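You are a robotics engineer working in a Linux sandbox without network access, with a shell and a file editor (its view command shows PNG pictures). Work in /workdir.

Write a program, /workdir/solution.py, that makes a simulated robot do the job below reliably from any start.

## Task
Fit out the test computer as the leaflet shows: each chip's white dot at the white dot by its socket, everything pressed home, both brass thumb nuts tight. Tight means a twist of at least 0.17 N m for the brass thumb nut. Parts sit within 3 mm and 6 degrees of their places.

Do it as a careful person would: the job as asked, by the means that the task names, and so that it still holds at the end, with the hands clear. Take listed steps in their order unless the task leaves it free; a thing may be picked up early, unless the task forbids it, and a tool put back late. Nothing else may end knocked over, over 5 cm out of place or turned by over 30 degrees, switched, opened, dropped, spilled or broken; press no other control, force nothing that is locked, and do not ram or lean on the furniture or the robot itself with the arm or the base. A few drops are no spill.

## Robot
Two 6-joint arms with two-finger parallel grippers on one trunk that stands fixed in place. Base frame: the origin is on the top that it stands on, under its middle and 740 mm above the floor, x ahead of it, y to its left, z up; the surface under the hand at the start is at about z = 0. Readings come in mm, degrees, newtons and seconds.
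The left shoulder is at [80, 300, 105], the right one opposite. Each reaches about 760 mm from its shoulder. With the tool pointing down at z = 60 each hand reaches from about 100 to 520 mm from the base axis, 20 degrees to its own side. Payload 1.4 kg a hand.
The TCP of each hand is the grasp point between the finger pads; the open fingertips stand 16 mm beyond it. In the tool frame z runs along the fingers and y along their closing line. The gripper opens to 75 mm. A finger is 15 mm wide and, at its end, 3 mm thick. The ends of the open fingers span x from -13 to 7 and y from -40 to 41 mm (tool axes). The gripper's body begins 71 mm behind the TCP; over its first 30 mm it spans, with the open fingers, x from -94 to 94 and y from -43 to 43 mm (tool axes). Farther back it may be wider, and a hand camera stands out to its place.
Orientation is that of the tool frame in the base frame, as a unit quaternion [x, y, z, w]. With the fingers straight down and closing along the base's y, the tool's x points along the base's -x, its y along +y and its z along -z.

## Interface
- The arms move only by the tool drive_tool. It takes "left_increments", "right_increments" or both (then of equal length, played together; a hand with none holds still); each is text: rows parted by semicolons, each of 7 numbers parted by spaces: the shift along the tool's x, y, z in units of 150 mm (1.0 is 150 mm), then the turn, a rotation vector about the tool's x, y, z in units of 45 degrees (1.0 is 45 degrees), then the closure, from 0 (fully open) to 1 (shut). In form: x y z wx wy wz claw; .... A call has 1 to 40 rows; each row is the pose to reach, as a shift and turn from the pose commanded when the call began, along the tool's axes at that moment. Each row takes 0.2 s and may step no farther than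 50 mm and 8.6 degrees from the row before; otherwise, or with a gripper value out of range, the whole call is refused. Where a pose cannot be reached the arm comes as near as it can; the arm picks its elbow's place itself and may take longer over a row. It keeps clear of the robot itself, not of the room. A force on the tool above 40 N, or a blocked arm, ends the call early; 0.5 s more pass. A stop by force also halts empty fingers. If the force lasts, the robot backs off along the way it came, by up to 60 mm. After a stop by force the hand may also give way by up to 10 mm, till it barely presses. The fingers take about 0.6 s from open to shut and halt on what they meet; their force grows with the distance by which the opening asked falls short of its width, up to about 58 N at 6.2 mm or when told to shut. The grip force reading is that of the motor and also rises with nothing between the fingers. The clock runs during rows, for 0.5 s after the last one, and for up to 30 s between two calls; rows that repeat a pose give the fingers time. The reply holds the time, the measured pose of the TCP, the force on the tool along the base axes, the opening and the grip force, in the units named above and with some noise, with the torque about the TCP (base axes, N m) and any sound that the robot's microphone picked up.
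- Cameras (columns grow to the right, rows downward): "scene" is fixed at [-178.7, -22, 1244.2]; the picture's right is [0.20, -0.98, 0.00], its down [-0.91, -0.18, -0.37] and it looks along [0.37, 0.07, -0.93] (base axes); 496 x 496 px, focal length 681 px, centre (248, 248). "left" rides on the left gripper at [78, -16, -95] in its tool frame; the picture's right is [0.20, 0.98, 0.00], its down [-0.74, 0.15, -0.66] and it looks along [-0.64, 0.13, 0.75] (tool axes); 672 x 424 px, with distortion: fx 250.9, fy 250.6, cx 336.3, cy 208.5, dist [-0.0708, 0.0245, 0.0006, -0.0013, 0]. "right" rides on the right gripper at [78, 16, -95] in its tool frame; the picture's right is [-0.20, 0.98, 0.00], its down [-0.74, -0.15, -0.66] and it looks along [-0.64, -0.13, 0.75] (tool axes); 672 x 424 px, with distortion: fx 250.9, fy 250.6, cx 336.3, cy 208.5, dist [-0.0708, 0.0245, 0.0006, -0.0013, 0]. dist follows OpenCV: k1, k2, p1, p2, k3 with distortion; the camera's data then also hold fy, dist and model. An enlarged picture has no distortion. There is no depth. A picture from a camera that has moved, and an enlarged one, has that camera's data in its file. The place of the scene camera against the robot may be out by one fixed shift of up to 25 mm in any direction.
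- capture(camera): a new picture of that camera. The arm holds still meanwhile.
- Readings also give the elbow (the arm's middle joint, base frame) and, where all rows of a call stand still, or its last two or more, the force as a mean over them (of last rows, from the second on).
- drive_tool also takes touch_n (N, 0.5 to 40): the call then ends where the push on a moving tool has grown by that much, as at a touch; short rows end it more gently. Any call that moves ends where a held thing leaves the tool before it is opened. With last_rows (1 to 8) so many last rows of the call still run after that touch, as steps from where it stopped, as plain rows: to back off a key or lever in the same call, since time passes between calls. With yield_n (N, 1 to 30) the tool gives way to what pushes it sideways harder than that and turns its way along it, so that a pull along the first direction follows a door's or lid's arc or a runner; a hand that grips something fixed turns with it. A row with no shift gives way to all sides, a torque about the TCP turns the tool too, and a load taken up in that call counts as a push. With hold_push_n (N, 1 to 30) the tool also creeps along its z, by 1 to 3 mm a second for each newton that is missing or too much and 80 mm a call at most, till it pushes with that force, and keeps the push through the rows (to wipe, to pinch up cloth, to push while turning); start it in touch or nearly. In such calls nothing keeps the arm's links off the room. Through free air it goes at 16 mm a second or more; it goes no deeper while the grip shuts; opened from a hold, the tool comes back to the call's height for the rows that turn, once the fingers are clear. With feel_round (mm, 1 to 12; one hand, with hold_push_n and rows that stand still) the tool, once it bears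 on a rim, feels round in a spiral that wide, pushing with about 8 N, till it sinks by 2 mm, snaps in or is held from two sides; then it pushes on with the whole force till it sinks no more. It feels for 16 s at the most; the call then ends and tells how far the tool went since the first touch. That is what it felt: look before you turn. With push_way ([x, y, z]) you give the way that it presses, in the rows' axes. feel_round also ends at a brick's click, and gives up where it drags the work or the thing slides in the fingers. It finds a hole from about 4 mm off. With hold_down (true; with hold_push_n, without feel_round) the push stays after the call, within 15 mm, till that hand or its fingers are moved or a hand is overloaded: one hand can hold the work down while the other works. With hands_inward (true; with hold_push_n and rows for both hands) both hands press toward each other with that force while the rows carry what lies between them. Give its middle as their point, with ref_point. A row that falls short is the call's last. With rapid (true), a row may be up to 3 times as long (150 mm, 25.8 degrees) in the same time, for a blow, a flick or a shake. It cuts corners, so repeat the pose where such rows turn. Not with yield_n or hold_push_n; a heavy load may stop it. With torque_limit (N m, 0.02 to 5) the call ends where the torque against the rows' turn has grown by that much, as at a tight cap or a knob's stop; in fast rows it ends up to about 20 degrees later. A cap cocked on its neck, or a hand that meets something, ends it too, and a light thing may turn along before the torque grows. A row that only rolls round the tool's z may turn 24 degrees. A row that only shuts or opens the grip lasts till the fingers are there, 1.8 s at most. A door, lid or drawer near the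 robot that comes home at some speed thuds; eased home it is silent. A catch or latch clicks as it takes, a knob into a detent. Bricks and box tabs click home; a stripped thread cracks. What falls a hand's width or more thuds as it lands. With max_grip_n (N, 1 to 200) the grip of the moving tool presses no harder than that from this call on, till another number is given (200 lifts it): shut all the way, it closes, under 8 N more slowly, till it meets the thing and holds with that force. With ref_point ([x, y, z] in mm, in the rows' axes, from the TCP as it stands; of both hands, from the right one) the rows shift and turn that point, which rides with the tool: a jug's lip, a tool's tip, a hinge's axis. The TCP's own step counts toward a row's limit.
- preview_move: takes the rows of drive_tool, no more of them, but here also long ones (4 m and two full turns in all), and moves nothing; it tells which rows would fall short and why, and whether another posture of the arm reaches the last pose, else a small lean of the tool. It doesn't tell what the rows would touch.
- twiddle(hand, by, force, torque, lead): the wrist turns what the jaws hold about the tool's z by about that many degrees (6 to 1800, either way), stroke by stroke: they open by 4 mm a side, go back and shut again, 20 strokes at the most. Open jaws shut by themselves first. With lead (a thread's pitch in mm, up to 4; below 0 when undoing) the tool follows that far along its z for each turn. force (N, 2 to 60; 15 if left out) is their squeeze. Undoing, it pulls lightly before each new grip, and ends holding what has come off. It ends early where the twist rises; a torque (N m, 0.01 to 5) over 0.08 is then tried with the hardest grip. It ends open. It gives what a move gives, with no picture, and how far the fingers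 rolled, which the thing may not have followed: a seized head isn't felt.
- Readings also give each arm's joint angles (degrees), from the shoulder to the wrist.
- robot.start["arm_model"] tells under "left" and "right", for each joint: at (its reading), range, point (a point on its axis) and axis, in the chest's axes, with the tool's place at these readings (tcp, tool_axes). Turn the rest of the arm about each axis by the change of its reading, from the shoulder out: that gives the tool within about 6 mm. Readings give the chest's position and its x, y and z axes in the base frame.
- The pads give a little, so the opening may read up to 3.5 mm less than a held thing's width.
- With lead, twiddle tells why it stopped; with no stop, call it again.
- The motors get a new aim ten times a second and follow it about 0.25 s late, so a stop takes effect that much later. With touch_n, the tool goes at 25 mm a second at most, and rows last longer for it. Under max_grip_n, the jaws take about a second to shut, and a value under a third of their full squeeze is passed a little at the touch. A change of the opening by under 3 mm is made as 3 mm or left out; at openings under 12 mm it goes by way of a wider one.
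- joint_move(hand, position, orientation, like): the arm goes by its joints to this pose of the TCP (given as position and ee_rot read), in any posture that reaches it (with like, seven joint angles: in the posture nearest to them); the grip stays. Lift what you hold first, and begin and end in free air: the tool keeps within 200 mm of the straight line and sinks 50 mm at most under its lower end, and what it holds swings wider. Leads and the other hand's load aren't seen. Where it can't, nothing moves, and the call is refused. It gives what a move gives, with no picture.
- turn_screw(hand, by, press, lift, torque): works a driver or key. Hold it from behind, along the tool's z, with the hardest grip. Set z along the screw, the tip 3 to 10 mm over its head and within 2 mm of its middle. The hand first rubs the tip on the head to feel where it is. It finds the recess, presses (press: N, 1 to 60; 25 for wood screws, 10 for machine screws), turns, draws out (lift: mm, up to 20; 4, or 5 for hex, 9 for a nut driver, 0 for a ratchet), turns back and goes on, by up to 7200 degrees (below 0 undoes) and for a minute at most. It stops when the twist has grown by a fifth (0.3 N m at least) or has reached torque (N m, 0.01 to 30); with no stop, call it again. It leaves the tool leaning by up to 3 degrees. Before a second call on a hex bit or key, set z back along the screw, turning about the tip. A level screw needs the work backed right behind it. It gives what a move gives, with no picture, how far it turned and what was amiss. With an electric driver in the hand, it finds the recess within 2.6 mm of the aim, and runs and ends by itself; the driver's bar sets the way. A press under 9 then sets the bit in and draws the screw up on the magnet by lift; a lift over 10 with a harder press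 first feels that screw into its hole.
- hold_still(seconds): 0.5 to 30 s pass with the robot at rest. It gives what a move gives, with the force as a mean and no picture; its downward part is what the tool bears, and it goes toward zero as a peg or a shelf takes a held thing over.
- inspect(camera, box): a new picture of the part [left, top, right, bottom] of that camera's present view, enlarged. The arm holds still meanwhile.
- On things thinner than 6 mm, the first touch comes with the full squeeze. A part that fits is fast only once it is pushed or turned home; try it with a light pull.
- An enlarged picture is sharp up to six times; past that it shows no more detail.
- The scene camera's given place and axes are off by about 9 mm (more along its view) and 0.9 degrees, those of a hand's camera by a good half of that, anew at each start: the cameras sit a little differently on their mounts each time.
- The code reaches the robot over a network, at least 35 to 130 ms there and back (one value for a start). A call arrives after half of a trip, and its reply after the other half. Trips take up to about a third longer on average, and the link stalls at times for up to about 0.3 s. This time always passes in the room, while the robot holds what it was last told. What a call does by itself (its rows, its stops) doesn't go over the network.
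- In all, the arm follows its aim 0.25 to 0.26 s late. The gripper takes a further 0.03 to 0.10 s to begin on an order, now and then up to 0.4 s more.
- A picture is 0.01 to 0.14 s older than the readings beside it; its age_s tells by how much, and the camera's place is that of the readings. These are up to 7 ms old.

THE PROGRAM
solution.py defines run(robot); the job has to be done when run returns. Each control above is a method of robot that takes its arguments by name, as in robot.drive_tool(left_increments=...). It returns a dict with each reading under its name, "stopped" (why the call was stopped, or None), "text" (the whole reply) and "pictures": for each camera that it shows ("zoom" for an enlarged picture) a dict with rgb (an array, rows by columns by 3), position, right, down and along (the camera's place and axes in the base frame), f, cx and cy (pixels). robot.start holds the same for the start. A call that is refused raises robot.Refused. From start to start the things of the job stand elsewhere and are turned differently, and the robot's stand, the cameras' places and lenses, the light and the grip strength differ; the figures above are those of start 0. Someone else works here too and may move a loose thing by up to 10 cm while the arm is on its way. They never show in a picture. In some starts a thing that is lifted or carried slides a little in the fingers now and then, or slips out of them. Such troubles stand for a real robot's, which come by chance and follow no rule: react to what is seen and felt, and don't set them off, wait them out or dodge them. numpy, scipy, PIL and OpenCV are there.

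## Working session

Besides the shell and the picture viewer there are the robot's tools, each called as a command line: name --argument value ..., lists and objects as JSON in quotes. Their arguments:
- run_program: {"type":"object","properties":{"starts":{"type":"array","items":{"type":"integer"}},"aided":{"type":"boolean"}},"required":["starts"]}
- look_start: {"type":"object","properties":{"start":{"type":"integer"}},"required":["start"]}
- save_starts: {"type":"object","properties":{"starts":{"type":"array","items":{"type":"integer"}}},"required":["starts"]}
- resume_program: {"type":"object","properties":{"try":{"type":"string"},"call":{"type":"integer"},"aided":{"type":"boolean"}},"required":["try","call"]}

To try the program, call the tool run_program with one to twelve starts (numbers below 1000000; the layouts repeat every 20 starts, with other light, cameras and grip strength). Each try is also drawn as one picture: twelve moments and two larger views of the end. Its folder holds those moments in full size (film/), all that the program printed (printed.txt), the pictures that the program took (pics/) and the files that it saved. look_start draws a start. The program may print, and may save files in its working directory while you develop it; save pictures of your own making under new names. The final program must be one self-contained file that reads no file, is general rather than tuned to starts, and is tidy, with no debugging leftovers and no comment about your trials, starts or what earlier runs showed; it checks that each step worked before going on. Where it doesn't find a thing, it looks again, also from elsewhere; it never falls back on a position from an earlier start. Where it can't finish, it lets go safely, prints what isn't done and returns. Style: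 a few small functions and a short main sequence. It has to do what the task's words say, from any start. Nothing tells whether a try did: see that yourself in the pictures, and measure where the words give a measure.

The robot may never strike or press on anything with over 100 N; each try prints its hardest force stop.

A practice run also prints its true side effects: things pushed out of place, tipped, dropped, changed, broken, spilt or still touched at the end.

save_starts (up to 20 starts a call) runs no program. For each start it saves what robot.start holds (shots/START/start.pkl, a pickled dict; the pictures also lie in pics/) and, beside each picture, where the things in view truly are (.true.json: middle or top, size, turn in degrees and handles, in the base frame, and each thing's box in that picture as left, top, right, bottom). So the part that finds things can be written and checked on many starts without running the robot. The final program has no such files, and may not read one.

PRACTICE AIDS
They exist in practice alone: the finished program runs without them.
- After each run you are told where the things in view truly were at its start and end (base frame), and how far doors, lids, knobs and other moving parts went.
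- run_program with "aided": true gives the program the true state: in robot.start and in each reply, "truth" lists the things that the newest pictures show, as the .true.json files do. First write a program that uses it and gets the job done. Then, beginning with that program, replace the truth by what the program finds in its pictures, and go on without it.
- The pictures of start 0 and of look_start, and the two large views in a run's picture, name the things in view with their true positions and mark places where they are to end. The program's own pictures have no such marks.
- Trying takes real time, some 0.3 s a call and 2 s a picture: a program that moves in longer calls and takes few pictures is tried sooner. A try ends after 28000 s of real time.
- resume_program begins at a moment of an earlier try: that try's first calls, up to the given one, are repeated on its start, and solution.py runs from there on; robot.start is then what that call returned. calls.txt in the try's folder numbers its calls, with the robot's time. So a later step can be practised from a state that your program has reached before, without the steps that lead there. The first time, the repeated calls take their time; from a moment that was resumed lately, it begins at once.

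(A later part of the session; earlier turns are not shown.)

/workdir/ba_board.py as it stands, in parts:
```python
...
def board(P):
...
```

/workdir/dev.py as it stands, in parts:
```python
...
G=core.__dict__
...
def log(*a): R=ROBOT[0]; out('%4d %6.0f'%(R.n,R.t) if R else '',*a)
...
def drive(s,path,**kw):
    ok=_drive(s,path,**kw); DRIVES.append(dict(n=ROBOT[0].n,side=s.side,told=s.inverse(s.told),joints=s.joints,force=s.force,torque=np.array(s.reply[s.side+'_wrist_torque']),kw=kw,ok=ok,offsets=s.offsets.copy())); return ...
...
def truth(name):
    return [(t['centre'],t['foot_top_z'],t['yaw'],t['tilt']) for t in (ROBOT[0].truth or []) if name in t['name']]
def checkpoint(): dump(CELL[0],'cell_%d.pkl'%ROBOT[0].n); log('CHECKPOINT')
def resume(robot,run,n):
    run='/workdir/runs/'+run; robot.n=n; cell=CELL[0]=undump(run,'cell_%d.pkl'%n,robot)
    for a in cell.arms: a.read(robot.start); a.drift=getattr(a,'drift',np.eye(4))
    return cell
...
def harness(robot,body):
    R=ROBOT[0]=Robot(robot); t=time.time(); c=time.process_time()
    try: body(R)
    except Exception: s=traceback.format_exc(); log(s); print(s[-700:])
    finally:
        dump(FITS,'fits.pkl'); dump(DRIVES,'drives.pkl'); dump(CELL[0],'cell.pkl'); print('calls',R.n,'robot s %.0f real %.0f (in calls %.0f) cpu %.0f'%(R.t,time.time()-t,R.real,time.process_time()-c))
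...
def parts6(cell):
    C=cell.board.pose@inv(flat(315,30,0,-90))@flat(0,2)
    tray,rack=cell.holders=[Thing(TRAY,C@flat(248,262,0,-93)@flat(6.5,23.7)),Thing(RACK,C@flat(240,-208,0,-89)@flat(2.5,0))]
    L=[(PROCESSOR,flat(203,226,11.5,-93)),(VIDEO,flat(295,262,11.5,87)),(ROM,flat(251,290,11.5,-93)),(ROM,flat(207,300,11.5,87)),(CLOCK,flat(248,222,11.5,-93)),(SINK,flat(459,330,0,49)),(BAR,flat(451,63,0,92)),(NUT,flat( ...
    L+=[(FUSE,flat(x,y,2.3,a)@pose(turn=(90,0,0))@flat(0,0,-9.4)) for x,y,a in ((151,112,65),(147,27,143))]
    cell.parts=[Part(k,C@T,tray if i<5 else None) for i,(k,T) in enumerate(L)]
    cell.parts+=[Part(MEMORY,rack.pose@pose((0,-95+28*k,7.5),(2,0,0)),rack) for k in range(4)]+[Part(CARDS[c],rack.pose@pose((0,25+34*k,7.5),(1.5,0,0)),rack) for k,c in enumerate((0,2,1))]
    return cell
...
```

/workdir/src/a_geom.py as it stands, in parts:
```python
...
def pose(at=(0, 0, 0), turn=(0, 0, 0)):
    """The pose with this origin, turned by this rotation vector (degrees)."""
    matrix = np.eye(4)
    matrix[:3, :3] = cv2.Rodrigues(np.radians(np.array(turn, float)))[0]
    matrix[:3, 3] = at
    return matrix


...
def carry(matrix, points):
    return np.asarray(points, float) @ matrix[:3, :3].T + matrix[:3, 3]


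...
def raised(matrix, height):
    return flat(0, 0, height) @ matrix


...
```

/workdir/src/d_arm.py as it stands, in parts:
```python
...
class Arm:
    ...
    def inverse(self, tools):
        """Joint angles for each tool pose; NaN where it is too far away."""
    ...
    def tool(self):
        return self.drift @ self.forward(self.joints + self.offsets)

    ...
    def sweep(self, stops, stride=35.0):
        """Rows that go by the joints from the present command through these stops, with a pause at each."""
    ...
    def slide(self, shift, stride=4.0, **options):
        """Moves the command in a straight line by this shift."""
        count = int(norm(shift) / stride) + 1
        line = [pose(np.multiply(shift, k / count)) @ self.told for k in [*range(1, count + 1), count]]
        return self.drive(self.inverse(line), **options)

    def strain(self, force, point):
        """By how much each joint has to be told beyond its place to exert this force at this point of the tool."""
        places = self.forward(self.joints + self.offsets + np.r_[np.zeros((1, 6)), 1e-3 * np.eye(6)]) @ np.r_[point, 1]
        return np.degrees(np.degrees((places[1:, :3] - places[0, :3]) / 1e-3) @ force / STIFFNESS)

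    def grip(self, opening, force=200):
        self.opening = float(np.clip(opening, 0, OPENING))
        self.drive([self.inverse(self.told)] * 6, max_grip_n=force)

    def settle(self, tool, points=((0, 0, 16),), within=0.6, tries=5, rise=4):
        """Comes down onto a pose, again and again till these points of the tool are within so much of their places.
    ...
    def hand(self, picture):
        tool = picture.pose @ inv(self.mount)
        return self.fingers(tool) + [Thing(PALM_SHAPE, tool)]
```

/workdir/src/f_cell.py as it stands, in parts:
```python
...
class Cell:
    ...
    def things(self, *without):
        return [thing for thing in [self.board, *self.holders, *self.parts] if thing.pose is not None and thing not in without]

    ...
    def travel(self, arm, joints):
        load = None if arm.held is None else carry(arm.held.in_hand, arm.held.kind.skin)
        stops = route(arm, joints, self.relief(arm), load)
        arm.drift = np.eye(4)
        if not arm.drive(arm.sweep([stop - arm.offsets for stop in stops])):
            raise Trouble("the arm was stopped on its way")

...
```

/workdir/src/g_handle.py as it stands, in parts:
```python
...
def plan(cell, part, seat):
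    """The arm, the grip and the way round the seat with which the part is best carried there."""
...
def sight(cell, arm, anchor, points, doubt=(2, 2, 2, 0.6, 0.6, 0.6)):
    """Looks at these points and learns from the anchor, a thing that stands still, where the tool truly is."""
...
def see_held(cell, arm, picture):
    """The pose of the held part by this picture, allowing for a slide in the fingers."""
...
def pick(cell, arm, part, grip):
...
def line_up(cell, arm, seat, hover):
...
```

```bash
cd /workdir; cat src/d_arm.py src/e_plan.py
```

```text
# ---------------------------------------------------------------- the arms

class Trouble(Exception):
    """A step did not work."""


SHOULDER, UPPER_ARM, FOREARM, ELBOW_BEND, WRIST_DROP, HAND = (20, 105), 264.0, 252.3, 13.72, 73.9, (44.05, 0, 166.1)
JOINTS = [0, 1, 3, 4, 5, 6]
OPENING = 75.0
FRICTION = np.array([0.17, 0.3, 0.15, 0.15, 0.3, 0.2])
STIFFNESS = np.array([85, 85, 85, 10, 10, 10]) * 1e3


class Arm:
    """An arm with its hand camera. Poses that go in and out are true ones, as far as it is calibrated."""

    def __init__(self, robot, side):
        self.robot, self.side = robot, side
        model = robot.start["arm_model"][side]
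        self.foot = complex(*model["point"][0][:2])
        self.limits = np.array(model["range"])[JOINTS]
        self.offsets, self.camera_error, self.calibrated = np.zeros(6), np.eye(4), False
        self.opening, self.held, self.lag, self.tint, self.drift = OPENING, None, np.zeros(6), 1.0, np.eye(4)
        self.read(robot.start)
        self.told = self.forward(self.joints)
        self.lens = Picture(robot.start["pictures"][side])
        self.nominal_mount = inv(self.told) @ self.lens.pose

    def links(self, joints):
        """Elbow, wrist, centre of the hand's joints and the motor beside it, for each set of joint angles."""
        swing, upper, fore, pitch = np.radians(np.moveaxis(joints, -1, 0)[:4])
        spans = [UPPER_ARM * np.exp(1j * upper), FOREARM * np.exp(1j * (upper + fore - np.radians(ELBOW_BEND))),
                 WRIST_DROP * np.exp(1j * (upper + fore + pitch)), -45j * np.exp(1j * (upper + fore + pitch))]
        plane = SHOULDER[1] + 1j * SHOULDER[0] + np.cumsum(spans, 0)
        ground = self.foot + plane.imag * np.exp(-1j * swing)
        return np.stack([ground.real, ground.imag, plane.real], -1)

    def forward(self, joints):
        q = np.reshape(joints, (-1, 6))
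        turn = (Rotation.from_euler("ZY", np.c_[-q[:, 0], q[:, 1:4].sum(1)], degrees=True)
                * Rotation.from_euler("XZ", np.c_[90 - q[:, 4], -q[:, 5]], degrees=True))
        tools = np.tile(np.eye(4), (len(q), 1, 1))
        tools[:, :3, :3], tools[:, :3, 3] = turn.as_matrix(), self.links(q)[2] + turn.apply(HAND)
        return tools.reshape(np.shape(joints)[:-1] + (4, 4))

    def inverse(self, tools):
        """Joint angles for each tool pose; NaN where it is too far away."""
        t = np.reshape(tools, (-1, 4, 4))
        centre = t[:, :3, 3] - t[:, :3, :3] @ HAND
        ground = centre[:, 0] + 1j * centre[:, 1] - self.foot
        turn = Rotation.from_rotvec(np.outer(-np.angle(ground), (0, 0, 1))) * Rotation.from_matrix(t[:, :3, :3])
        pitch, yaw, roll = turn.as_euler("YXZ").T
        pitch %= 2 * np.pi
        span = centre[:, 2] - SHOULDER[1] + 1j * (abs(ground) - SHOULDER[0]) - WRIST_DROP * np.exp(1j * pitch)
        with np.errstate(invalid="ignore"):
            bend = np.arccos((abs(span) ** 2 - UPPER_ARM ** 2 - FOREARM ** 2) / (2 * UPPER_ARM * FOREARM))
            upper = np.angle(span / (UPPER_ARM + FOREARM * np.exp(1j * bend)))
        q = np.degrees([-np.angle(ground), upper, bend, pitch - upper - bend, -yaw, -roll]).T
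        return (q + (0, 0, ELBOW_BEND, -ELBOW_BEND, 90, 0)).reshape(np.shape(tools)[:-2] + (6,))

    def slack(self, joints):
        """Degrees left to the nearest limit, for true joint angles."""
        read = joints - self.offsets
        left = np.minimum(read - self.limits[:, 0], self.limits[:, 1] - read).min(-1)
        return np.nan_to_num(np.minimum(left, joints[..., 2] - 2 * ELBOW_BEND), nan=-90)

    @property
    def tool(self):
        return self.drift @ self.forward(self.joints + self.offsets)

    def aim(self, tool):
        """What the motors read when the tool truly has this pose, near the present one."""
        return self.inverse(inv(self.drift) @ tool) - self.offsets

    @property
    def mount(self):
        return self.nominal_mount @ self.camera_error

    def read(self, reply):
        tool = pose(reply[f"{self.side}_position"], Rotation.from_quat(reply[f"{self.side}_ee_rot"]).as_rotvec(degrees=True))
        self.joints, self.width = self.inverse(tool), reply[f"{self.side}_grip_width"]
        self.force, self.reply = np.array(reply[f"{self.side}_force"]), reply

    def drive(self, path, **options):
        """Plays a path of joint angles, as the motors read them. Tells whether it ran to its end."""
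        tools = self.forward(np.array(path))
        for first in range(0, len(tools), 40):
            steps = inv(self.told) @ tools[first:first + 40]
            rows = [np.r_[step[:3, 3] / 150, turn_of(step) / 45, 1 - self.opening / OPENING] for step in steps]
            text = ";".join(" ".join(f"{value:.5f}" for value in row) for row in rows)
            self.read(self.robot.drive_tool(**{f"{self.side}_increments": text}, **options))
            self.told = self.told @ steps[-1]
            if self.reply["stopped"] or "out of reach" in self.reply["text"]:
                self.told = self.forward(self.joints)
                return False
        return True

    def sweep(self, stops, stride=35.0):
        """Rows that go by the joints from the present command through these stops, with a pause at each."""
        path = [self.inverse(self.told)]
        for stop in stops:
            for count in itertools.count(1):
                rows = np.linspace(path[-1], stop, count + 1)
                tools = self.forward(rows)
                turns = Rotation.from_matrix((inv(tools[:-1]) @ tools[1:])[:, :3, :3]).magnitude()
                if norm(np.diff(tools[:, :3, 3], axis=0), axis=1).max() < stride and np.degrees(turns.max()) < 7.5:
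                    break
            path += [*rows[1:], stop]
        return path[1:]

    def slide(self, shift, stride=4.0, **options):
        """Moves the command in a straight line by this shift."""
        count = int(norm(shift) / stride) + 1
        line = [pose(np.multiply(shift, k / count)) @ self.told for k in [*range(1, count + 1), count]]
        return self.drive(self.inverse(line), **options)

    def strain(self, force, point):
        """By how much each joint has to be told beyond its place to exert this force at this point of the tool."""
        places = self.forward(self.joints + self.offsets + np.r_[np.zeros((1, 6)), 1e-3 * np.eye(6)]) @ np.r_[point, 1]
        return np.degrees(np.degrees((places[1:, :3] - places[0, :3]) / 1e-3) @ force / STIFFNESS)

    def grip(self, opening, force=200):
        self.opening = float(np.clip(opening, 0, OPENING))
        self.drive([self.inverse(self.told)] * 6, max_grip_n=force)

    def settle(self, tool, points=((0, 0, 16),), within=0.6, tries=5, rise=4):
        """Comes down onto a pose, again and again till these points of the tool are within so much of their places.

        Each joint always arrives from the same side, so that its friction can be made up for."""
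        goal = self.aim(tool)
        lifted = self.aim(raised(tool, rise)) - goal
        side = np.where(abs(lifted) > 0.05, np.sign(lifted), 1)
        run_up = side * np.maximum(abs(lifted), 2 * FRICTION + 0.2)
        for attempt in range(tries):
            aim = goal + self.lag - side * FRICTION
            if not self.drive(self.sweep([aim + run_up]) + [aim + run_up * share for share in (0.6, 0.3, 0.1, 0, 0)]):
                raise Trouble("the hand met something")
            self.lag = np.clip(self.lag + 0.6 * (goal - self.joints), -1.5, 1.5)
            miss = carry(self.tool, points) - carry(tool, points)
            if norm(miss * (1, 1, 0.6), axis=1).max() < within * (1 + 0.1 * attempt):
                return

    def look(self, points):
        """An enlarged picture of these points."""
        self.lens.pose = self.tool @ self.mount
        return self.true_view(self.robot.inspect(camera=self.side, box=self.lens.frame(points))["pictures"]["zoom"])

    def true_view(self, data):
        picture = Picture(data, self.tint)
        picture.pose = self.tool @ inv(self.forward(self.joints)) @ picture.given @ self.camera_error
        return picture

    def fingers(self, tool):
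        return [Thing(FINGERS[side], tool @ flat(0, side * max(0.495 * self.width - 0.08, 0))) for side in (-1, 1)]

    def hand(self, picture):
        tool = picture.pose @ inv(self.mount)
        return self.fingers(tool) + [Thing(PALM_SHAPE, tool)]


# ---------------------------------------------------------------- keeping clear

MARGINS = np.array([1, 4, 12, 42])
MAP_CORNER, MAP_SIZE = np.array([-300, -700]), (1100, 1700)
TUCKED = (-20, 85, 70)
TIP_SKIN = {side: skin(finger(side)[:1], 2) for side in (-1, 1)}
FINGER_SKIN = {side: skin(finger(side)[1:], 7) for side in (-1, 1)}
BODY_SKIN = skin(PALM + WRIST, 8)


class Relief:
    """The height of whatever stands on the table, widened by each of the margins."""

    def __init__(self, things):
        solids = [carry(thing.pose, corners) for thing in things for corners in thing.shape.corners]
        heights = np.zeros(MAP_SIZE, np.float32)
        for corners in sorted(solids, key=lambda corners: corners[:, 2].max()):
            outline = cv2.convexHull(np.rint(16 * (corners[:, :2] - MAP_CORNER)[:, ::-1]).astype(np.int32))
            cv2.fillConvexPoly(heights, outline, corners[:, 2].max(), shift=4)
        self.maps = np.array([cv2.dilate(heights, np.ones((2 * m - 1,) * 2, np.uint8)) + m - 1 for m in MARGINS])

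    def intrusion(self, points, level):
        """How deep the deepest of each set of points lies within the margin of that level."""
        x, y = np.moveaxis(np.clip(np.rint(points[..., :2] - MAP_CORNER).astype(int), 0, np.subtract(MAP_SIZE, 1)), -1, 0)
        return np.maximum(self.maps[level, x, y] - points[..., 2], 0).max(-1)


def intrusion(arm, joints, relief, opening, load=None, wide=False):
    """For each set of true joint angles: how deep hand, load or arm reach into the relief, or into the robot."""
    tools, (elbow, wrist, centre, motor) = arm.forward(joints), arm.links(joints)
    tips, rest = (np.concatenate([part[side] + (0, side * opening / 2, 0) for side in (-1, 1)]) for part in (TIP_SKIN, FINGER_SKIN))
    fine = tips if load is None else np.r_[tips, load]
    depth = 0
    for points, level in ((fine, 0), (np.r_[rest, BODY_SKIN], 1)):
        placed = points @ tools[:, :3, :3].transpose(0, 2, 1) + tools[:, None, :3, 3]
        depth = np.maximum(depth, relief.intrusion(placed, np.where(wide, 2, level)[..., None]))
    hip = np.array([arm.foot.real, arm.foot.imag, SHOULDER[1]])
    for start, bone, radius in ((hip, elbow - hip, 76), (hip, np.array([[0, 0, -SHOULDER[1]]]), 78)):
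        offsets, bone = placed[:, ::3] - start, bone[:, None]
        share = np.clip((offsets * bone).sum(2) / (bone * bone).sum(2), 0, 1)
        depth = np.maximum(depth, radius - norm(offsets - share[..., None] * bone, axis=2).min(1))
    bones = np.stack([elbow + share * (wrist - elbow) for share in np.linspace(0, 1, 5)] + [centre, motor], 1)
    return np.maximum(depth, relief.intrusion(bones, 3))


def detours(arm, joints):
    """Ways out from a posture, each a list of stops: straight up, then folded back, or tucked in high."""
    ways = []
    for height in (0, 25, 60, 110):
        higher = arm.inverse(raised(arm.forward(joints), height))
        if np.isnan(higher).any():
            higher = joints - (0, height / 8, 0, 0, 0, 0)
        higher = np.clip(higher, arm.limits[:, 0] + arm.offsets + 2, arm.limits[:, 1] + arm.offsets - 2) if height else joints
        ways += [[higher], [higher, higher - (0, 12, 0, 0, 0, 0)], [higher, np.r_[joints[0], TUCKED, joints[4:]]]]
    return ways + [[higher, np.r_[joints[0], TUCKED, 90, 0]]]


def route(arm, goal, relief, load=None):
    """Stops, as true joint angles, on a clear way to the goal."""
    start = arm.joints + arm.offsets
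    ends = arm.forward(np.array([start, goal]))[:, :3, 3]

    @functools.cache
    def fault(a, b):
        joints = np.linspace(a, b, int(abs(np.subtract(b, a) * (1, 1, 1, 0.6, 0.5, 0.4)).max() / 1.5) + 2)
        away = norm(arm.forward(joints)[:, None, :3, 3] - ends, axis=2).min(1)
        return np.minimum(intrusion(arm, joints, relief, max(arm.width, arm.opening), load, away > 45), 4)[away > 6].sum()

    ways = [[start, *out, *back[::-1], goal] for out in detours(arm, start) for back in detours(arm, goal)]
    least, best = 8 + 8 * min(intrusion(arm, start[None], relief, arm.width, load, True)[0], 4), None
    for way in sorted(ways, key=lambda way: abs(np.diff(way, axis=0))[:, :4].max(1).sum()):
        legs = [(tuple(a), tuple(b)) for a, b in zip(way, way[1:]) if abs(b - a).max() > 1e-6]
        if all(total < least for total in itertools.accumulate(fault(*leg) for leg in legs)):
            least, best = sum(fault(*leg) for leg in legs), [np.array(b) for _, b in legs]
            if least == 0:
                break
    if best is None:
        raise Trouble("there is no clear way")
    return best or [goal]


def viewpoints(arm, target, distances, relief):
    """True joint angles from which the camera sees the target above the fingers, and how steeply it then looks."""
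    sight = arm.mount[:3, :3] @ (0, -0.25, 1)
    sight /= norm(sight)
    tools, steepness = [], []
    for bearing, dip, bank, distance in itertools.product(range(0, 360, 20), (40, 55, 70, 85), (-20, 0, 20), distances):
        tool = flat(0, 0, 0, bearing) @ pose(turn=(bank, 0, 0)) @ pose(turn=(0, 180 + dip - 63, 0))
        tool[:3, 3] = target - tool[:3, :3] @ (arm.mount[:3, 3] + distance * sight)
        tools.append(tool)
        steepness.append(-tool[2, :3] @ sight)
    joints = arm.inverse(np.array(tools))
    rows = np.flatnonzero(arm.slack(joints) > 4)
    rows = rows[intrusion(arm, joints[rows], relief, OPENING, wide=True) == 0] if len(rows) else rows
    return joints[rows], np.array(steepness)[rows]
```

```bash
cd /workdir; cat src/f_cell.py src/g_handle.py; cat core.py dev.py
```

```text
# ---------------------------------------------------------------- the cell

def corners_of(thing, margin=0.0):
    low, high = thing.shape.bounds[:, 0].min(0) - margin, thing.shape.bounds[:, 1].max(0) + margin
    return carry(thing.pose, list(itertools.product(*zip(low, high))))


def table_tint(picture, board):
    """The colour cast of a picture, from the table round the board."""
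    around = [(u, v, 0) for u in range(-380, 381, 20) for v in range(-300, 191, 20) if abs(u) > 135 or abs(v) > 115]
    pixels = picture.pixels(carry(board, around))
    colours = picture.sample(pixels[None])[0][picture.holds(pixels)]
    like = likeness(colours, TABLE)
    tint = np.median(np.exp(colours[like >= np.median(like)]) - DARK, axis=0) / TABLE[:3]
    return tint / tint.mean()


def find_board(picture, others, middle, span, doubt):
    """The board's pose as this picture has it, and the score of that."""
    best = 0.0, None
    for _, place in spot(picture, [(0, 246, 202, GREEN)], PCB, middle, span, 4, np.arange(-120, -59, 5), 3):
        found = fit(picture, [Thing(BOARD, place)], others, doubt, tries=10, enough=0.65)
        best = max(best, (found.score, found.motion @ place), key=lambda pair: pair[0])
        if best[0] > 0.6:
            break
    return best


class Cell:
    """The two arms and all that is known of the things on the table."""

    def __init__(self, robot):
        self.robot, self.arms = robot, [Arm(robot, side) for side in ("left", "right")]
        self.board, self.holders, self.parts, self.sightings = Thing(BOARD, None), [], [], []
        self.scene = Picture(robot.start["pictures"]["scene"])

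    def things(self, *without):
        return [thing for thing in [self.board, *self.holders, *self.parts] if thing.pose is not None and thing not in without]

    def relief(self, arm, *without):
        """What this arm has to keep clear of."""
        other = self.arms[arm is self.arms[0]]
        bones = [*other.links(other.joints), carry(other.tool, (-40, 0, -60)), carry(other.tool, (60, 0, -100)), other.tool[:3, 3]]
        bulk = Shape([(np.concatenate([drum(x, y, 0, z + 50, 130, BLACK)[0] for x, y, z in bones]), BLACK)], 100)
        fixed = [Thing(ROOM, self.board.pose), Thing(STANDS, np.eye(4)), Thing(bulk, np.eye(4))]
        return Relief(self.things(arm.held, *without) + fixed + self.unseen())

    def unseen(self):
        """Room for things that have not been found yet."""
        return [] if self.holders else [Thing(CLUTTER, self.board.pose)]

    def travel(self, arm, joints):
        load = None if arm.held is None else carry(arm.held.in_hand, arm.held.kind.skin)
        stops = route(arm, joints, self.relief(arm), load)
        arm.drift = np.eye(4)
        if not arm.drive(arm.sweep([stop - arm.offsets for stop in stops])):
            raise Trouble("the arm was stopped on its way")

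    def calibrate(self, arm):
        """Looks at the board and the fingers in many postures, and solves for joint offsets and camera mount."""
        targets = carry(self.board.pose, [(u, v, PCB) for u, v in ((0, 0), (-60, -30), (60, -30), (40, 40))])
        relief = self.relief(arm)
        views = [viewpoints(arm, target, (190, 250, 330), relief)[0] for target in targets]
        choices, taken, seen = np.concatenate(views), [], 0
        cameras = arm.forward(choices) @ arm.mount
        merit = cameras[:, 2, 3] - 2 * norm(np.cross(cameras[:, :3, 3] - targets[0], cameras[:, :3, :3] @ (0, -0.3, 0.95)), axis=1)
        for attempt in range(16):
            taken.append(choices[merit.argmax()])
            merit = norm((choices[:, None] - taken) * (1.5, 1, 1, 1, 1.5, 0.5), axis=2).min(1)
            self.travel(arm, taken[-1])
            if attempt < 4:
                arm.grip((OPENING, 45, 20, 60)[attempt])
            seen += self.sight_board(arm, seen)
            if attempt < 4 and seen:
                self.sight_fingers(arm)
            if seen >= 9:
                arm.calibrated = True
                return
        raise Trouble(f"the {arm.side} camera does not find the board")

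    def sight_board(self, arm, seen):
        picture = arm.look(corners_of(self.board, 10 if seen else 150))
        others = arm.hand(picture) + self.things(self.board)
        if seen:
            doubt = (8, 8, 8, 2, 2, 2) if seen < 4 else (3, 3, 3, 0.8, 0.8, 0.8)
            place = self.board.pose
        else:
            doubt, (_, place) = (3, 3, 3, 1, 1, 1), find_board(picture, others, self.board.pose[:2, 3], 220, (8, 8, 8, 2.5, 2.5, 4))
            if place is None:
                return False
        found = fit(picture, [Thing(BOARD, place)], others, doubt, picture.pose, tries=12, enough=0.65)
        if found.score < 0.5 or found.count < 80:
            return False
        if not seen:
            arm.tint = table_tint(picture, found.motion @ place)
        self.add_sighting(arm, picture, found, place, (0.7, 0.7, 0.7, 0.2, 0.2, 0.2))
        return True

    def sight_fingers(self, arm):
        picture = arm.look(carry(arm.tool, list(itertools.product((7,), (-50, 50), (20, -35)))))
        *fingers, palm = arm.hand(picture)
        found = fit(picture, fingers, [palm] + self.things(), (4, 4, 4, 0.4, 0.4, 0.4), picture.pose, tries=10)
        if found.score > 0.55:
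            self.add_sighting(arm, picture, found, palm.pose, (0.1, 0.1, 0.3, 0.02, 0.02, 0.1), False)

    def add_sighting(self, arm, picture, found, place, noise, of_board=True):
        spread = inv(found.weight + 1e-3 * np.eye(6)) + np.diag(np.square(noise))
        seen = inv(picture.pose) @ found.motion @ place
        self.sightings.append((arm, arm.joints, picture.given, inv(seen), np.linalg.cholesky(inv(spread)).T, of_board))
        self.solve()

    def solve(self):
        """The joint offsets, camera mounts and board pose that suit all sightings best."""
        def misses(values):
            rows = [values[:24] / np.tile([2] * 6 + [4] * 3 + [0.5] * 3, 2)]
            for arm, own in zip(self.arms, values[:24].reshape(2, 12)):
                arm.offsets, arm.camera_error = own[:6], pose(own[6:9], own[9:])
            self.board.pose = flat(*values[24:26], 0, values[26])
            for arm, joints, given, seen, weight, of_board in self.sightings:
                read, true = arm.forward(np.array([joints, joints + arm.offsets]))
                expected = inv(true @ inv(read) @ given @ arm.camera_error) @ self.board.pose if of_board else inv(arm.mount)
                rows.append(weight @ gap(np.eye(4), expected @ seen))
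            return np.concatenate(rows)

        now = [np.r_[arm.offsets, gap(np.eye(4), arm.camera_error)] for arm in self.arms]
        start = np.r_[now[0], now[1], self.board.pose[:2, 3], heading(self.board.pose[:, 0])]
        misses(least_squares(misses, start, loss="soft_l1", f_scale=2, ftol=1e-4, max_nfev=12).x)


# ---------------------------------------------------------------- picking and placing

def grips(kind):
    """Tool poses, in the part's frame, that take it across from above; with a cost for each."""
    for turn, tilt, offset in itertools.product((0, 180), (0, 10, -10, 20, -20, 30, 40, 48), kind.offsets):
        tool = flat(0, 0, 0, turn) @ pose(turn=(0, 180 + tilt, 0))
        tips = carry(tool, [(7, 0, 16), (-5, 0, 16)])
        tool[:3, 3] = offset - carry(tool, (1, 0, 13))[0], kind.middle, kind.bite - tips[:, 2].min()
        yield tool, abs(tilt) / 10 + abs(offset) / 8


def hurdle(arm, tools, relief, opening, heights):
    """For each tool pose: a cost for nearing joint limits there and that high above; infinite where it can't be taken."""
    cost = np.zeros(len(tools))
    for height in heights:
        joints = arm.inverse(raised(tools, height))
        slack = arm.slack(joints)
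        cost = np.maximum(cost, np.where(slack > 2, 8 / np.maximum(slack, 2), np.inf))
        rows = np.flatnonzero(np.isfinite(cost))
        if len(rows):
            cost[rows[intrusion(arm, joints[rows], relief, opening) > 0.5]] = np.inf
    return cost


def plan(cell, part, seat):
    """The arm, the grip and the way round the seat with which the part is best carried there."""
    tools, costs = (np.array(column) for column in zip(*grips(part.kind)))
    best, width = (np.inf, None), part.kind.width
    for arm in cell.arms:
        relief = cell.relief(arm, part)
        taking = costs + hurdle(arm, part.pose @ tools, relief, width + 10, (0, 12, 24)) + 2 * (not arm.calibrated)
        for turn in part.kind.turns:
            goal = seat @ flat(0, 0, 0, turn)
            total = taking + hurdle(arm, goal @ tools, relief, width + 6, np.array([-2, 3, 14]) + part.kind.depth)
            if total.min() < best[0]:
                best = total.min(), (arm, tools[total.argmin()], goal)
    return best[1]


def sight(cell, arm, anchor, points, doubt=(2, 2, 2, 0.6, 0.6, 0.6)):
    """Looks at these points and learns from the anchor, a thing that stands still, where the tool truly is."""
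    if arm.held:
        arm.held.pose = arm.tool @ arm.held.in_hand
        points = [*points, *corners_of(arm.held, 4)]
    picture = arm.look(points)
    found = fit(picture, [anchor], arm.hand(picture) + cell.things(anchor), doubt, flat(*np.mean(points, 0)), 8)
    if found.score < 0.45:
        raise Trouble("things are not where they were")
    arm.drift, picture.pose = inv(found.motion) @ arm.drift, inv(found.motion) @ picture.pose
    return picture


def see_part(cell, arm, part, doubt):
    if part.holder is None:
        return sight(cell, arm, part, corners_of(part, 2.5 * doubt), (doubt, doubt, 2, 0.6, 0.6, doubt))
    picture = sight(cell, arm, part.holder, corners_of(part, 30), (doubt, doubt, 2, 0.6, 0.6, doubt / 2))
    play = (0.5, 0.3, 0.1, 1, 0.1, 0.3) if part.holder.shape is RACK else (doubt, 0.5, 0.1, 0.2, 0.2, 1)
    found = fit(picture, [part], arm.hand(picture) + cell.things(part), play, tries=6)
    if found.score < 0.35:
        raise Trouble(f"the {part.kind.name} is not where it was")
    part.pose = found.motion @ part.pose


def between_pads(kind, in_hand):
    """The pose in the hand once the pads have centred and squared the part."""
    side = np.sign(in_hand[1, 1])
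    squared = np.eye(4)
    squared[:3, :3] = Rotation.align_vectors([(0, side, 0)], [in_hand[:3, 1]])[0].as_matrix() @ in_hand[:3, :3]
    centre = (0, kind.middle, kind.bite)
    squared[:3, 3] = carry(in_hand, centre) * (1, 0, 1) - carry(squared, centre)
    return squared


def see_held(cell, arm, picture):
    """The pose of the held part by this picture, allowing for a slide in the fingers."""
    part = arm.held
    part.pose = arm.tool @ part.in_hand
    others, pads = arm.hand(picture) + cell.things(part), arm.tool @ flat(0, 0, 12)
    firm = fit(picture, [part], others, (0.3, 0.7, 0.3, 1, 0.3, 1), pads, 4)
    slid = fit(picture, [part], others, (2, 0.7, 2.5, 1, 5, 1), pads, 10, 0.9)
    if slid.score > firm.score + 0.1:
        log("SLID", firm.score, slid.score)
        part.in_hand, firm = inv(arm.tool) @ slid.motion @ part.pose, slid
    part.pose = firm.motion @ part.pose
    return firm.score


def pick(cell, arm, part, grip):
    arm.grip(part.kind.width + 14)
    cell.travel(arm, arm.inverse(raised(part.pose @ grip, 24)))
    see_part(cell, arm, part, 4)
    arm.settle(raised(part.pose @ grip, 10), tries=1)
    see_part(cell, arm, part, 1)
    arm.settle(part.pose @ grip, within=0.9)
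    see_part(cell, arm, part, 1)
    arm.grip(0, 50)
    arm.held, part.in_hand = part, between_pads(part.kind, inv(arm.tool) @ part.pose)
    log("gripped", gap(part.in_hand, inv(grip)), arm.width)
    arm.slide((0, 0, 24))


def line_up(cell, arm, seat, hover):
    part, goal = arm.held, raised(seat, hover)
    around = carry(seat, list(itertools.product((-45, 45), (-30, 30), (0,))))
    for attempt in range(5):
        see_held(cell, arm, sight(cell, arm, cell.board, around))
        feet = corners_of(part)[::2]
        miss = carry(goal @ inv(part.pose), feet) - feet
        log("miss", gap(part.pose, goal), "in hand", gap(arm.tool @ part.in_hand, part.pose))
        if norm(miss * (1, 1, 0.4), axis=1).max() < 0.7:
            return
        arm.settle(goal @ inv(part.pose) @ arm.tool, carry(inv(arm.tool), feet), 0.55)
import glob,os,sys
exec(compile(''.join(open(f).read() for f in sorted(glob.glob('/workdir/src/[a-z]_*.py'))),'/workdir/all.py','exec'))
import pickle,json,time
np.set_printoptions(precision=2,suppress=True,linewidth=200)
def loadpic(f):
    p=json.load(open(f[:-4]+'.json')); p['rgb']=cv2.imread(f)[...,::-1].copy(); return mkpic(p)
def mkpic(p):
    p=dict(p)
    if 'dist' in p:
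        K=np.array([[p['f'],0,p['cx']-.5],[0,p['fy'],p['cy']-.5],[0,0,1]]);K2=K.copy();K2[1,1]=p['f']
        p['rgb']=cv2.undistort(p['rgb'],K,np.array(p['dist']),None,K2)
    return Picture(p)
def overlay(pic,things,others=[],s=1,crop=False,im=None):
    if im is None: im=cv2.resize(pic.rgb[...,::-1],None,fx=s,fy=s,interpolation=cv2.INTER_CUBIC)
    e=visible_edges(pic,things,others,1500)
    if len(e.points):
        px,n,off,st=edge_evidence(pic,e,e.points,e.tangents,1)
        for (u,v),g in zip(px,st.max(1)):
            u,v=int((u+.5)*s),int((v+.5)*s); im[v:v+1+(s>1),u:u+1+(s>1)]=(0,255,255) if g>0.2 else (0,0,255)
        if crop:
            a=np.maximum((px.min(0)-25)*s,0).astype(int);b=((px.max(0)+25)*s).astype(int); im=im[a[1]:b[1],a[0]:b[0]]
    return im
def sheet(ims,cols,f='/workdir/v/a.png',size=None):
    if size: ims=[cv2.resize(i,None,fx=min(size[0]/i.shape[1],size[1]/i.shape[0]),fy=min(size[0]/i.shape[1],size[1]/i.shape[0]),interpolation=cv2.INTER_AREA) for i in ims]
    H=max(i.shape[0] for i in ims);W=max(i.shape[1] for i in ims)
    M=np.zeros((-(-len(ims)//cols)*H,cols*W,3),np.uint8)
    for k,i in enumerate(ims):
        r,c=divmod(k,cols); M[r*H:r*H+i.shape[0],c*W:c*W+i.shape[1]]=i
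    cv2.imwrite(f,M)
def label(im,t):
    im=np.ascontiguousarray(im); cv2.putText(im,t,(3,14),0,0.5,(0,0,0),3); cv2.putText(im,t,(3,14),0,0.5,(255,255,255),1); return im
def out(*a): print(*a,file=open('log.txt','a'))
"""development harness: wraps the robot, logs every fit"""
import core, io, traceback
from core import *
G=core.__dict__
def shape_names():
    return _shape_names()
@functools.cache
def _shape_names():
    N={}
    for k,v in G.items():
        if isinstance(v,(Shape,G.get('Kind',Shape))): N[id(v)]=(k,)
        if hasattr(v,'shape') and isinstance(v.shape,Shape): N[id(v.shape)]=(k,'shape')
        if k in('FINGERS','CARDS'):
            for kk,vv in (v.items() if isinstance(v,dict) else enumerate(v)):
                N[id(vv)]=(k,'[]',kk)
                if hasattr(vv,'shape'): N[id(vv.shape)]=(k,'[]s',kk)
    return N
class Pk(pickle.Pickler):
    def __init__(s,f): super().__init__(f); s.N=shape_names()
    def persistent_id(s,o):
        if isinstance(o,Robot): return ('robot',)
        if type(o).__name__=='Picture' and not getattr(o,'_raw',0): return ('pic',getattr(o,'call',0),getattr(o,'cam','left'),o.pose,o.given,getattr(o,'tint',1.0))
        return s.N.get(id(o))
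class Un(pickle.Unpickler):
    def __init__(s,f,run,robot=None): super().__init__(f); s.run=run; s.robot=robot; s.cache={}
    def persistent_load(s,p):
        if p[0]=='robot': return s.robot
        if p[0]=='pic': return LazyPic(s.run,*p[1:]) if s.robot is None else LazyPic(s.run,*p[1:]).get()
        v=G[p[0]]
        return v if len(p)==1 else v.shape if p[1]=='shape' else v[p[2]] if p[1]=='[]' else v[p[2]].shape
@functools.cache
def pic_index(run): return [(f[:-5]+'.png',json.load(open(f))) for f in sorted(glob.glob(f'{run}/pics/???_*.json')) if 'true' not in f]
def pic_file(run,cam,given,call):
    if not call: return f'{run}/pics/000_{cam}.png'
    L=[(f,d) for f,d in pic_index(run) if f.endswith(cam+'.png') and abs(np.array(d['position'])-given[:3,3]).max()<.01 and abs(np.array(d['along'])-given[:3,2]).max()<2e-4]
    if isinstance(call,tuple): L=[(f,d) for f,d in L if (d['f'],d['cx'],d['cy'],d.get('age_s'))==call[1:]]
    return L[0][0]
class LazyPic:
    def __init__(s,*a): s.a=a; s.call=a[1]
    def get(s):
        run,call,cam,P,given,tint=s.a; f=pic_file(run,cam,given,call)
        d=json.load(open(f[:-4]+'.json')); d['rgb']=cv2.imread(f)[...,::-1].copy(); p=Picture(d,tint); p.pose,p.given=P,given; p.call,p.cam,p.tint=call,cam,tint; return p
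def dump(o,f):
    with open(f,'wb') as h: Pk(h).dump(o)
def undump(run,f,robot=None): return Un(open(f'{run}/{f}','rb'),run,robot).load()
class Robot:
    def __init__(s,r): s.r=r; s.start=r.start; s.Refused=r.Refused; s.n=0; s.p=0; s.t=0; s.real=0; s.truth=r.start.get('truth')
    def __getattr__(s,name):
        def call(**kw):
            t=time.time(); s.n+=1; s.p+=1+(name=='inspect'); o=getattr(s.r,name)(**kw); s.real+=time.time()-t; s.t=o.get('t',s.t); s.last=o
            for c,p in o.get('pictures',{}).items(): p['call'],p['cam']=(s.n,p['f'],p['cx'],p['cy'],p.get('age_s')),c
            if o.get('truth'): s.truth=o['truth']
            if o.get('stopped') or 'out of reach' in o.get('text','') or (name in ('twiddle',) or 'feel_round' in kw) or 'ound' in o.get('text',''):
                log('  REPLY',name,{k:v for k,v in kw.items() if 'incr' not in k},'|',o.get('stopped'),'|',' / '.join(l for l in o['text'].split('\n') if not any(l.strip().startswith(w) for w in SKIP))[:420])
            return o
        return call
SKIP=('t:','left_','right_','chest','stopped')
ROBOT=[None]; FITS=[]
def log(*a): R=ROBOT[0]; out('%4d %6.0f'%(R.n,R.t) if R else '',*a)
G['log']=log
_init=Picture.__init__
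def init(s,data,tint=1.0):
    _init(s,data,tint); s.call=data.get('call',0); s.cam=data.get('cam','scene' if data['rgb'].shape[1]==496 else 'left'); s.tint=tint
Picture.__init__=init
_fit=fit
def name_of(t): return getattr(getattr(t,'kind',None),'name',None) or (shape_names().get(id(t.shape)) or ('?',))[0]
def fit(picture,things,others,doubt,frame=None,tries=1,enough=0.75):
    t=time.time(); f=_fit(picture,things,others,doubt,frame,tries,enough)
    if ROBOT[0]:
        cp=lambda L:[Thing(x.shape,x.pose.copy()) for x in L]
        FITS.append(dict(pic=picture,things=cp(things),others=cp(others),doubt=doubt,frame=frame,tries=tries,enough=enough,motion=f.motion,score=f.score,count=f.count,name=name_of(things[0]),by=sys._getframe(1).f_code.co_name))
        log('   fit#%d'%(len(FITS)-1),FITS[-1]['by'],FITS[-1]['name'],'%.2f n=%d'%(f.score,f.count),gap(things[0].pose,f.motion@things[0].pose).round(1),'%.1fs'%(time.time()-t))
        FITS[-1]['pic']=light(picture)
    return f
def light(p):
    q=Picture.__new__(Picture); q.__dict__={k:v for k,v in p.__dict__.items() if k not in('log','rgb')}; return q
G['fit']=fit
CELL=[None]; _cinit=Cell.__init__
def cinit(s,*a): _cinit(s,*a); CELL[0]=s
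Cell.__init__=cinit
_route=route
def route(arm,goal,relief,load=None):
    try: return _route(arm,goal,relief,load)
    except Trouble: log('NO ROUTE',arm.side,arm.joints+arm.offsets,goal); raise
G['route']=route
DRIVES=[]; _drive=Arm.drive
def drive(s,path,**kw):
    ok=_drive(s,path,**kw); DRIVES.append(dict(n=ROBOT[0].n,side=s.side,told=s.inverse(s.told),joints=s.joints,force=s.force,torque=np.array(s.reply[s.side+'_wrist_torque']),kw=kw,ok=ok,offsets=s.offsets.copy())); return ok
Arm.drive=drive
def truth(name):
    return [(t['centre'],t['foot_top_z'],t['yaw'],t['tilt']) for t in (ROBOT[0].truth or []) if name in t['name']]
def checkpoint(): dump(CELL[0],'cell_%d.pkl'%ROBOT[0].n); log('CHECKPOINT')
def resume(robot,run,n):
    run='/workdir/runs/'+run; robot.n=n; cell=CELL[0]=undump(run,'cell_%d.pkl'%n,robot)
    for a in cell.arms: a.read(robot.start); a.drift=getattr(a,'drift',np.eye(4))
    return cell
def side_view(cell,arm,name):
    other=cell.arms[arm is cell.arms[0]]; part=arm.held
    T=flat(270,-110 if arm.side=='right' else 110,135)@pose(turn=(0,170,0)); cell.travel(arm,arm.inverse(T)); part.pose=arm.tool@part.in_hand
    target=carry(part.pose,(0,0,part.kind.height/3)); J,st=viewpoints(other,target,(260,),Relief(cell.things(part)+[Thing(ROOM,cell.board.pose)])); C=other.forward(J)@other.mount
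    k=np.argmax(abs((C[:,:3,3]-target)@part.pose[:3,1])/norm(C[:,:3,3]-target,axis=1)-norm(C[:,:3,3]-target,axis=1)/1000)
    home=other.inverse(other.told); other.drive(other.sweep([J[k]-other.offsets])); p=other.look(corners_of(part,20)); dump((light(p),part,arm.fingers(arm.tool)),name+'.pkl'); other.drive(other.sweep([home]))
def harness(robot,body):
    R=ROBOT[0]=Robot(robot); t=time.time(); c=time.process_time()
    try: body(R)
    except Exception: s=traceback.format_exc(); log(s); print(s[-700:])
    finally:
        dump(FITS,'fits.pkl'); dump(DRIVES,'drives.pkl'); dump(CELL[0],'cell.pkl'); print('calls',R.n,'robot s %.0f real %.0f (in calls %.0f) cpu %.0f'%(R.t,time.time()-t,R.real,time.process_time()-c))
def show(run,idx,cols=3,size=(560,354),crop=False,f='/workdir/v/a.png',refit=False):
    F=undump(run,'fits.pkl'); ims=[]
    for i in idx:
        d=F[i]; p=d['pic'].get(); m,s=d['motion'],d['score']
        if refit: r=_fit(p,d['things'],d['others'],d['doubt'],d['frame'],d['tries'],d['enough']); m,s=r.motion,r.score
        ims.append(label(overlay(p,[Thing(t.shape,m@t.pose) for t in d['things']],d['others'],2 if size[0]>680 or crop else 1,crop),f"#{i} c{p.call[0] if p.call else 0} {d['name']} {s:.2f}"))
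    sheet(ims,cols,f,size)
def true_pose(t):
    c=np.array(t['centre']); return flat(c[0],c[1],t['foot_top_z'][0],t['yaw'])
KINDS={'processor chip':PROCESSOR,'video chip':VIDEO,'test rom chip':ROM,'clock chip':CLOCK,'heat sink':SINK,'blade fuse':FUSE,'memory module':MEMORY,'red plug-in card':CARDS[0],'yellow plug-in card':CARDS[1],'blue plug-in card':CARDS[2],'card clamp bar':BAR,'brass thumb nut':NUT}
def setup6(robot,arms=('left',)):
    cell=Cell(robot); cell.board.pose=find_board(cell.scene,[],(300,100),450,(10,10,.3,.1,.1,4))[1]
    for arm in cell.arms:
        if arm.side in arms:
            cell.calibrate(arm)
            if len(arms)>1: park(cell,arm)
    C=cell.board.pose@inv(flat(315,30,0,-90))@flat(0,2)
    return parts6(cell)
def parts6(cell):
    C=cell.board.pose@inv(flat(315,30,0,-90))@flat(0,2)
    tray,rack=cell.holders=[Thing(TRAY,C@flat(248,262,0,-93)@flat(6.5,23.7)),Thing(RACK,C@flat(240,-208,0,-89)@flat(2.5,0))]
    L=[(PROCESSOR,flat(203,226,11.5,-93)),(VIDEO,flat(295,262,11.5,87)),(ROM,flat(251,290,11.5,-93)),(ROM,flat(207,300,11.5,87)),(CLOCK,flat(248,222,11.5,-93)),(SINK,flat(459,330,0,49)),(BAR,flat(451,63,0,92)),(NUT,flat(456,-52)),(NUT,flat(434,-195))]
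    L+=[(FUSE,flat(x,y,2.3,a)@pose(turn=(90,0,0))@flat(0,0,-9.4)) for x,y,a in ((151,112,65),(147,27,143))]
    cell.parts=[Part(k,C@T,tray if i<5 else None) for i,(k,T) in enumerate(L)]
    cell.parts+=[Part(MEMORY,rack.pose@pose((0,-95+28*k,7.5),(2,0,0)),rack) for k in range(4)]+[Part(CARDS[c],rack.pose@pose((0,25+34*k,7.5),(1.5,0,0)),rack) for k,c in enumerate((0,2,1))]
    return cell
def park(cell,arm): cell.travel(arm,np.array([0,-20,85,70,90,0.]))
```

```bash
cd /workdir; cat t19.py; cat > solution.py <<'E'
import sys; sys.path.insert(0,'/workdir')
from dev import *
def top_press(cell,arm,part,seat,n):
    T=arm.tool; g=inv(seat)@T; tips=carry(g,[(7,0,16),(-5,0,16)]); low=tips[tips[:,2].argmin()] if abs(np.diff(tips[:,2]))>1 else tips.mean(0)
    g[:3,3]+=np.array([0,0,part.kind.height+5])-low; point=carry(inv(g),(0,0,part.kind.height+5))
    arm.grip(0,30); arm.settle(seat@g,tries=2); arm.slide((0,0,-9),2); q0=arm.inverse(arm.told); at=lambda:carry(inv(seat)@arm.tool,point)-(0,0,part.kind.height)
    log('top',at(),arm.force)
    arm.drive(arm.sweep([q0+arm.strain((0,0,-n),point)],4)); log('push',n,at(),arm.force)
    arm.drive(arm.sweep([q0],10)); log('relaxed',at(),arm.force); arm.slide((0,0,30))
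def body(robot):
    cell=parts6(resume(robot,'020_start6',56))
    for pi,si,name in ((1,1,'video'),(5,7,'sink'),(6,15,'bar')):
        part=cell.parts[pi]; seat=cell.board.pose@SEATS[si][1]; arm,grip,seat=plan(cell,part,seat); log('PLAN',part.kind.name,arm.side,gap(np.eye(4),grip))
        pick(cell,arm,part,grip); checkpoint()
        cell.travel(arm,arm.inverse(raised(seat,part.kind.depth+14)@inv(part.in_hand)))
        line_up(cell,arm,seat,part.kind.depth+4); around=carry(seat, list(itertools.product((-45, 45), (-30, 30), (0,)))); held=inv(arm.tool)@part.pose; checkpoint()
        at=lambda:gap(seat,arm.tool@held)
        arm.slide((0,0,-part.kind.depth-4-4),2); log('down',at(),arm.force,truth(name)[-1:])
        q0=arm.inverse(arm.told)
        for n in (8,14,20,27) if name!='bar' else (4,8):
            arm.drive(arm.sweep([q0+arm.strain((0,0,-n),part.in_hand[:3,3])],4)); log('push',n,at(),arm.force,arm.reply[arm.side+'_wrist_torque'])
        arm.drive(arm.sweep([q0],10)); log('relaxed',at(),arm.force)
        see_held(cell,arm,sight(cell,arm,cell.board,around)); log('left',gap(seat,part.pose),truth(name)); checkpoint()
        arm.grip(part.kind.width+12); arm.slide((0,0,25)); arm.held=None; part.pose=seat
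        p=sight(cell,arm,cell.board,around); f=G['fit'](p,[part],arm.hand(p)+cell.things(part),(.5,.3,2,1,1,.3),None,6); log('released',gap(seat,f.motion@seat),truth(name))
        if name!='bar':
            top_press(cell,arm,part,seat,30)
            p=sight(cell,arm,cell.board,around); f=G['fit'](p,[part],arm.hand(p)+cell.things(part),(.5,.3,2,1,1,.3),None,6); log('pressed',gap(seat,f.motion@seat),truth(name))
        checkpoint()
def run(robot): harness(robot,body)
E
```

```text
from dev import *
class R: pass
for st in range(20):
    r=R(); r.start=pickle.load(open(f'shots/{st}/start.pkl','rb')); arms=[Arm(r,s) for s in('left','right')]
    B=find_board(Picture(r.start['pictures']['scene']),[],(300,100),450,(10,10,.3,.1,.1,4))[1]; line=f'{st:2d} {B[:2,3].round()} '
    for v in (-3,95):
        for arm in arms:
            res=[]
            for tilt in (0,10,20):
                T=np.array([B@flat(-55,v,106,y)@pose(turn=(0,180+tilt,0))@flat(0,0,-16) for y in range(0,720,5)]); ok=arm.slack(arm.inverse(T))>2
                best=run=0
                for o in ok: run=run+1 if o else 0; best=max(best,run)
                res.append(best*5)
            line+=f' | v{v} {arm.side[0]} r={abs(complex(*carry(B,(-55,v,0))[:2])-arm.foot):.0f} {res}'
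    print(line)
```

resume_program --try "runs/020_start6" --call 56 --aided true

```text
start 6: the program ran to its end; ended at 328 s after 104 calls; force stops 0; side effects: none; picture: runs/024_start6/film.png
truly, at the start (base frame, mm): card clamp bar middle [451.0, 63.0, 4.0], turned 2.0 degrees; processor chip middle [203.0, 226.0, 16.0], turned -93.0 degrees; video chip middle [295.0, 262.0, 16.0], turned 87.0 degrees; test rom chip middle [207.0, 300.0, 16.0], turned 87.0 degrees; test rom chip middle [251.0, 290.0, 16.0], turned -93.0 degrees; clock chip middle [248.0, 222.0, 18.0], turned -93.0 degrees; heat sink middle [459.0, 330.0, 6.0], turned 49.0 degrees; blade fuse middle [147.0, 27.0, 3.0], turned 143.0 degrees; blade fuse middle [151.0, 112.0, 3.0], turned 65.0 degrees; memory module middle [146.0, -208.0, 20.0], turned -89.0 degrees; memory module middle [174.0, -208.0, 20.0], turned -89.0 degrees; memory module middle [202.0, -208.0, 20.0], turned -89.0 degrees; memory module middle [230.0, -208.0, 20.0], turned -89.0 degrees; blue plug-in card middle [300.0, -207.0, 41.0], turned -89.0 degrees; yellow plug-in card middle [334.0, -207.0, 41.0], turned -89.0 degrees; red plug-in card middle [266.0, -207.0, 41.0], turned -89.0 degrees
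truly, at the end (base frame, mm): card clamp bar middle [361.0, 86.0, 91.0], turned 90.0 degrees; processor chip middle [204.0, 227.0, 16.0], turned -94.0 degrees; clock chip middle [249.0, 223.0, 18.0], turned -94.0 degrees; heat sink middle [277.0, 46.0, 29.0], turned -90.0 degrees; blade fuse middle [147.0, 27.0, 3.0], turned 143.0 degrees; blade fuse middle [151.0, 112.0, 3.0], turned 65.0 degrees; memory module middle [146.0, -208.0, 20.0], turned -89.0 degrees; memory module middle [174.0, -208.0, 20.0], turned -89.0 degrees; memory module middle [202.0, -208.0, 20.0], turned -89.0 degrees; memory module middle [230.0, -208.0, 20.0], turned -89.0 degrees; blue plug-in card middle [300.0, -207.0, 41.0], turned -89.0 degrees; yellow plug-in card middle [334.0, -207.0, 41.0], turned -89.0 degrees; red plug-in card middle [266.0, -207.0, 41.0], turned -89.0 degrees; brass thumb nut middle [456.0, -52.0, 7.0], turned -144.0 degrees; brass thumb nut middle [434.0, -195.0, 7.0], turned -156.0 degrees; test computer board middle [315.0, 30.0, 51.0], turned -90.0 degrees
calls 160 robot s 328 real 93 (in calls 72) cpu 21
```

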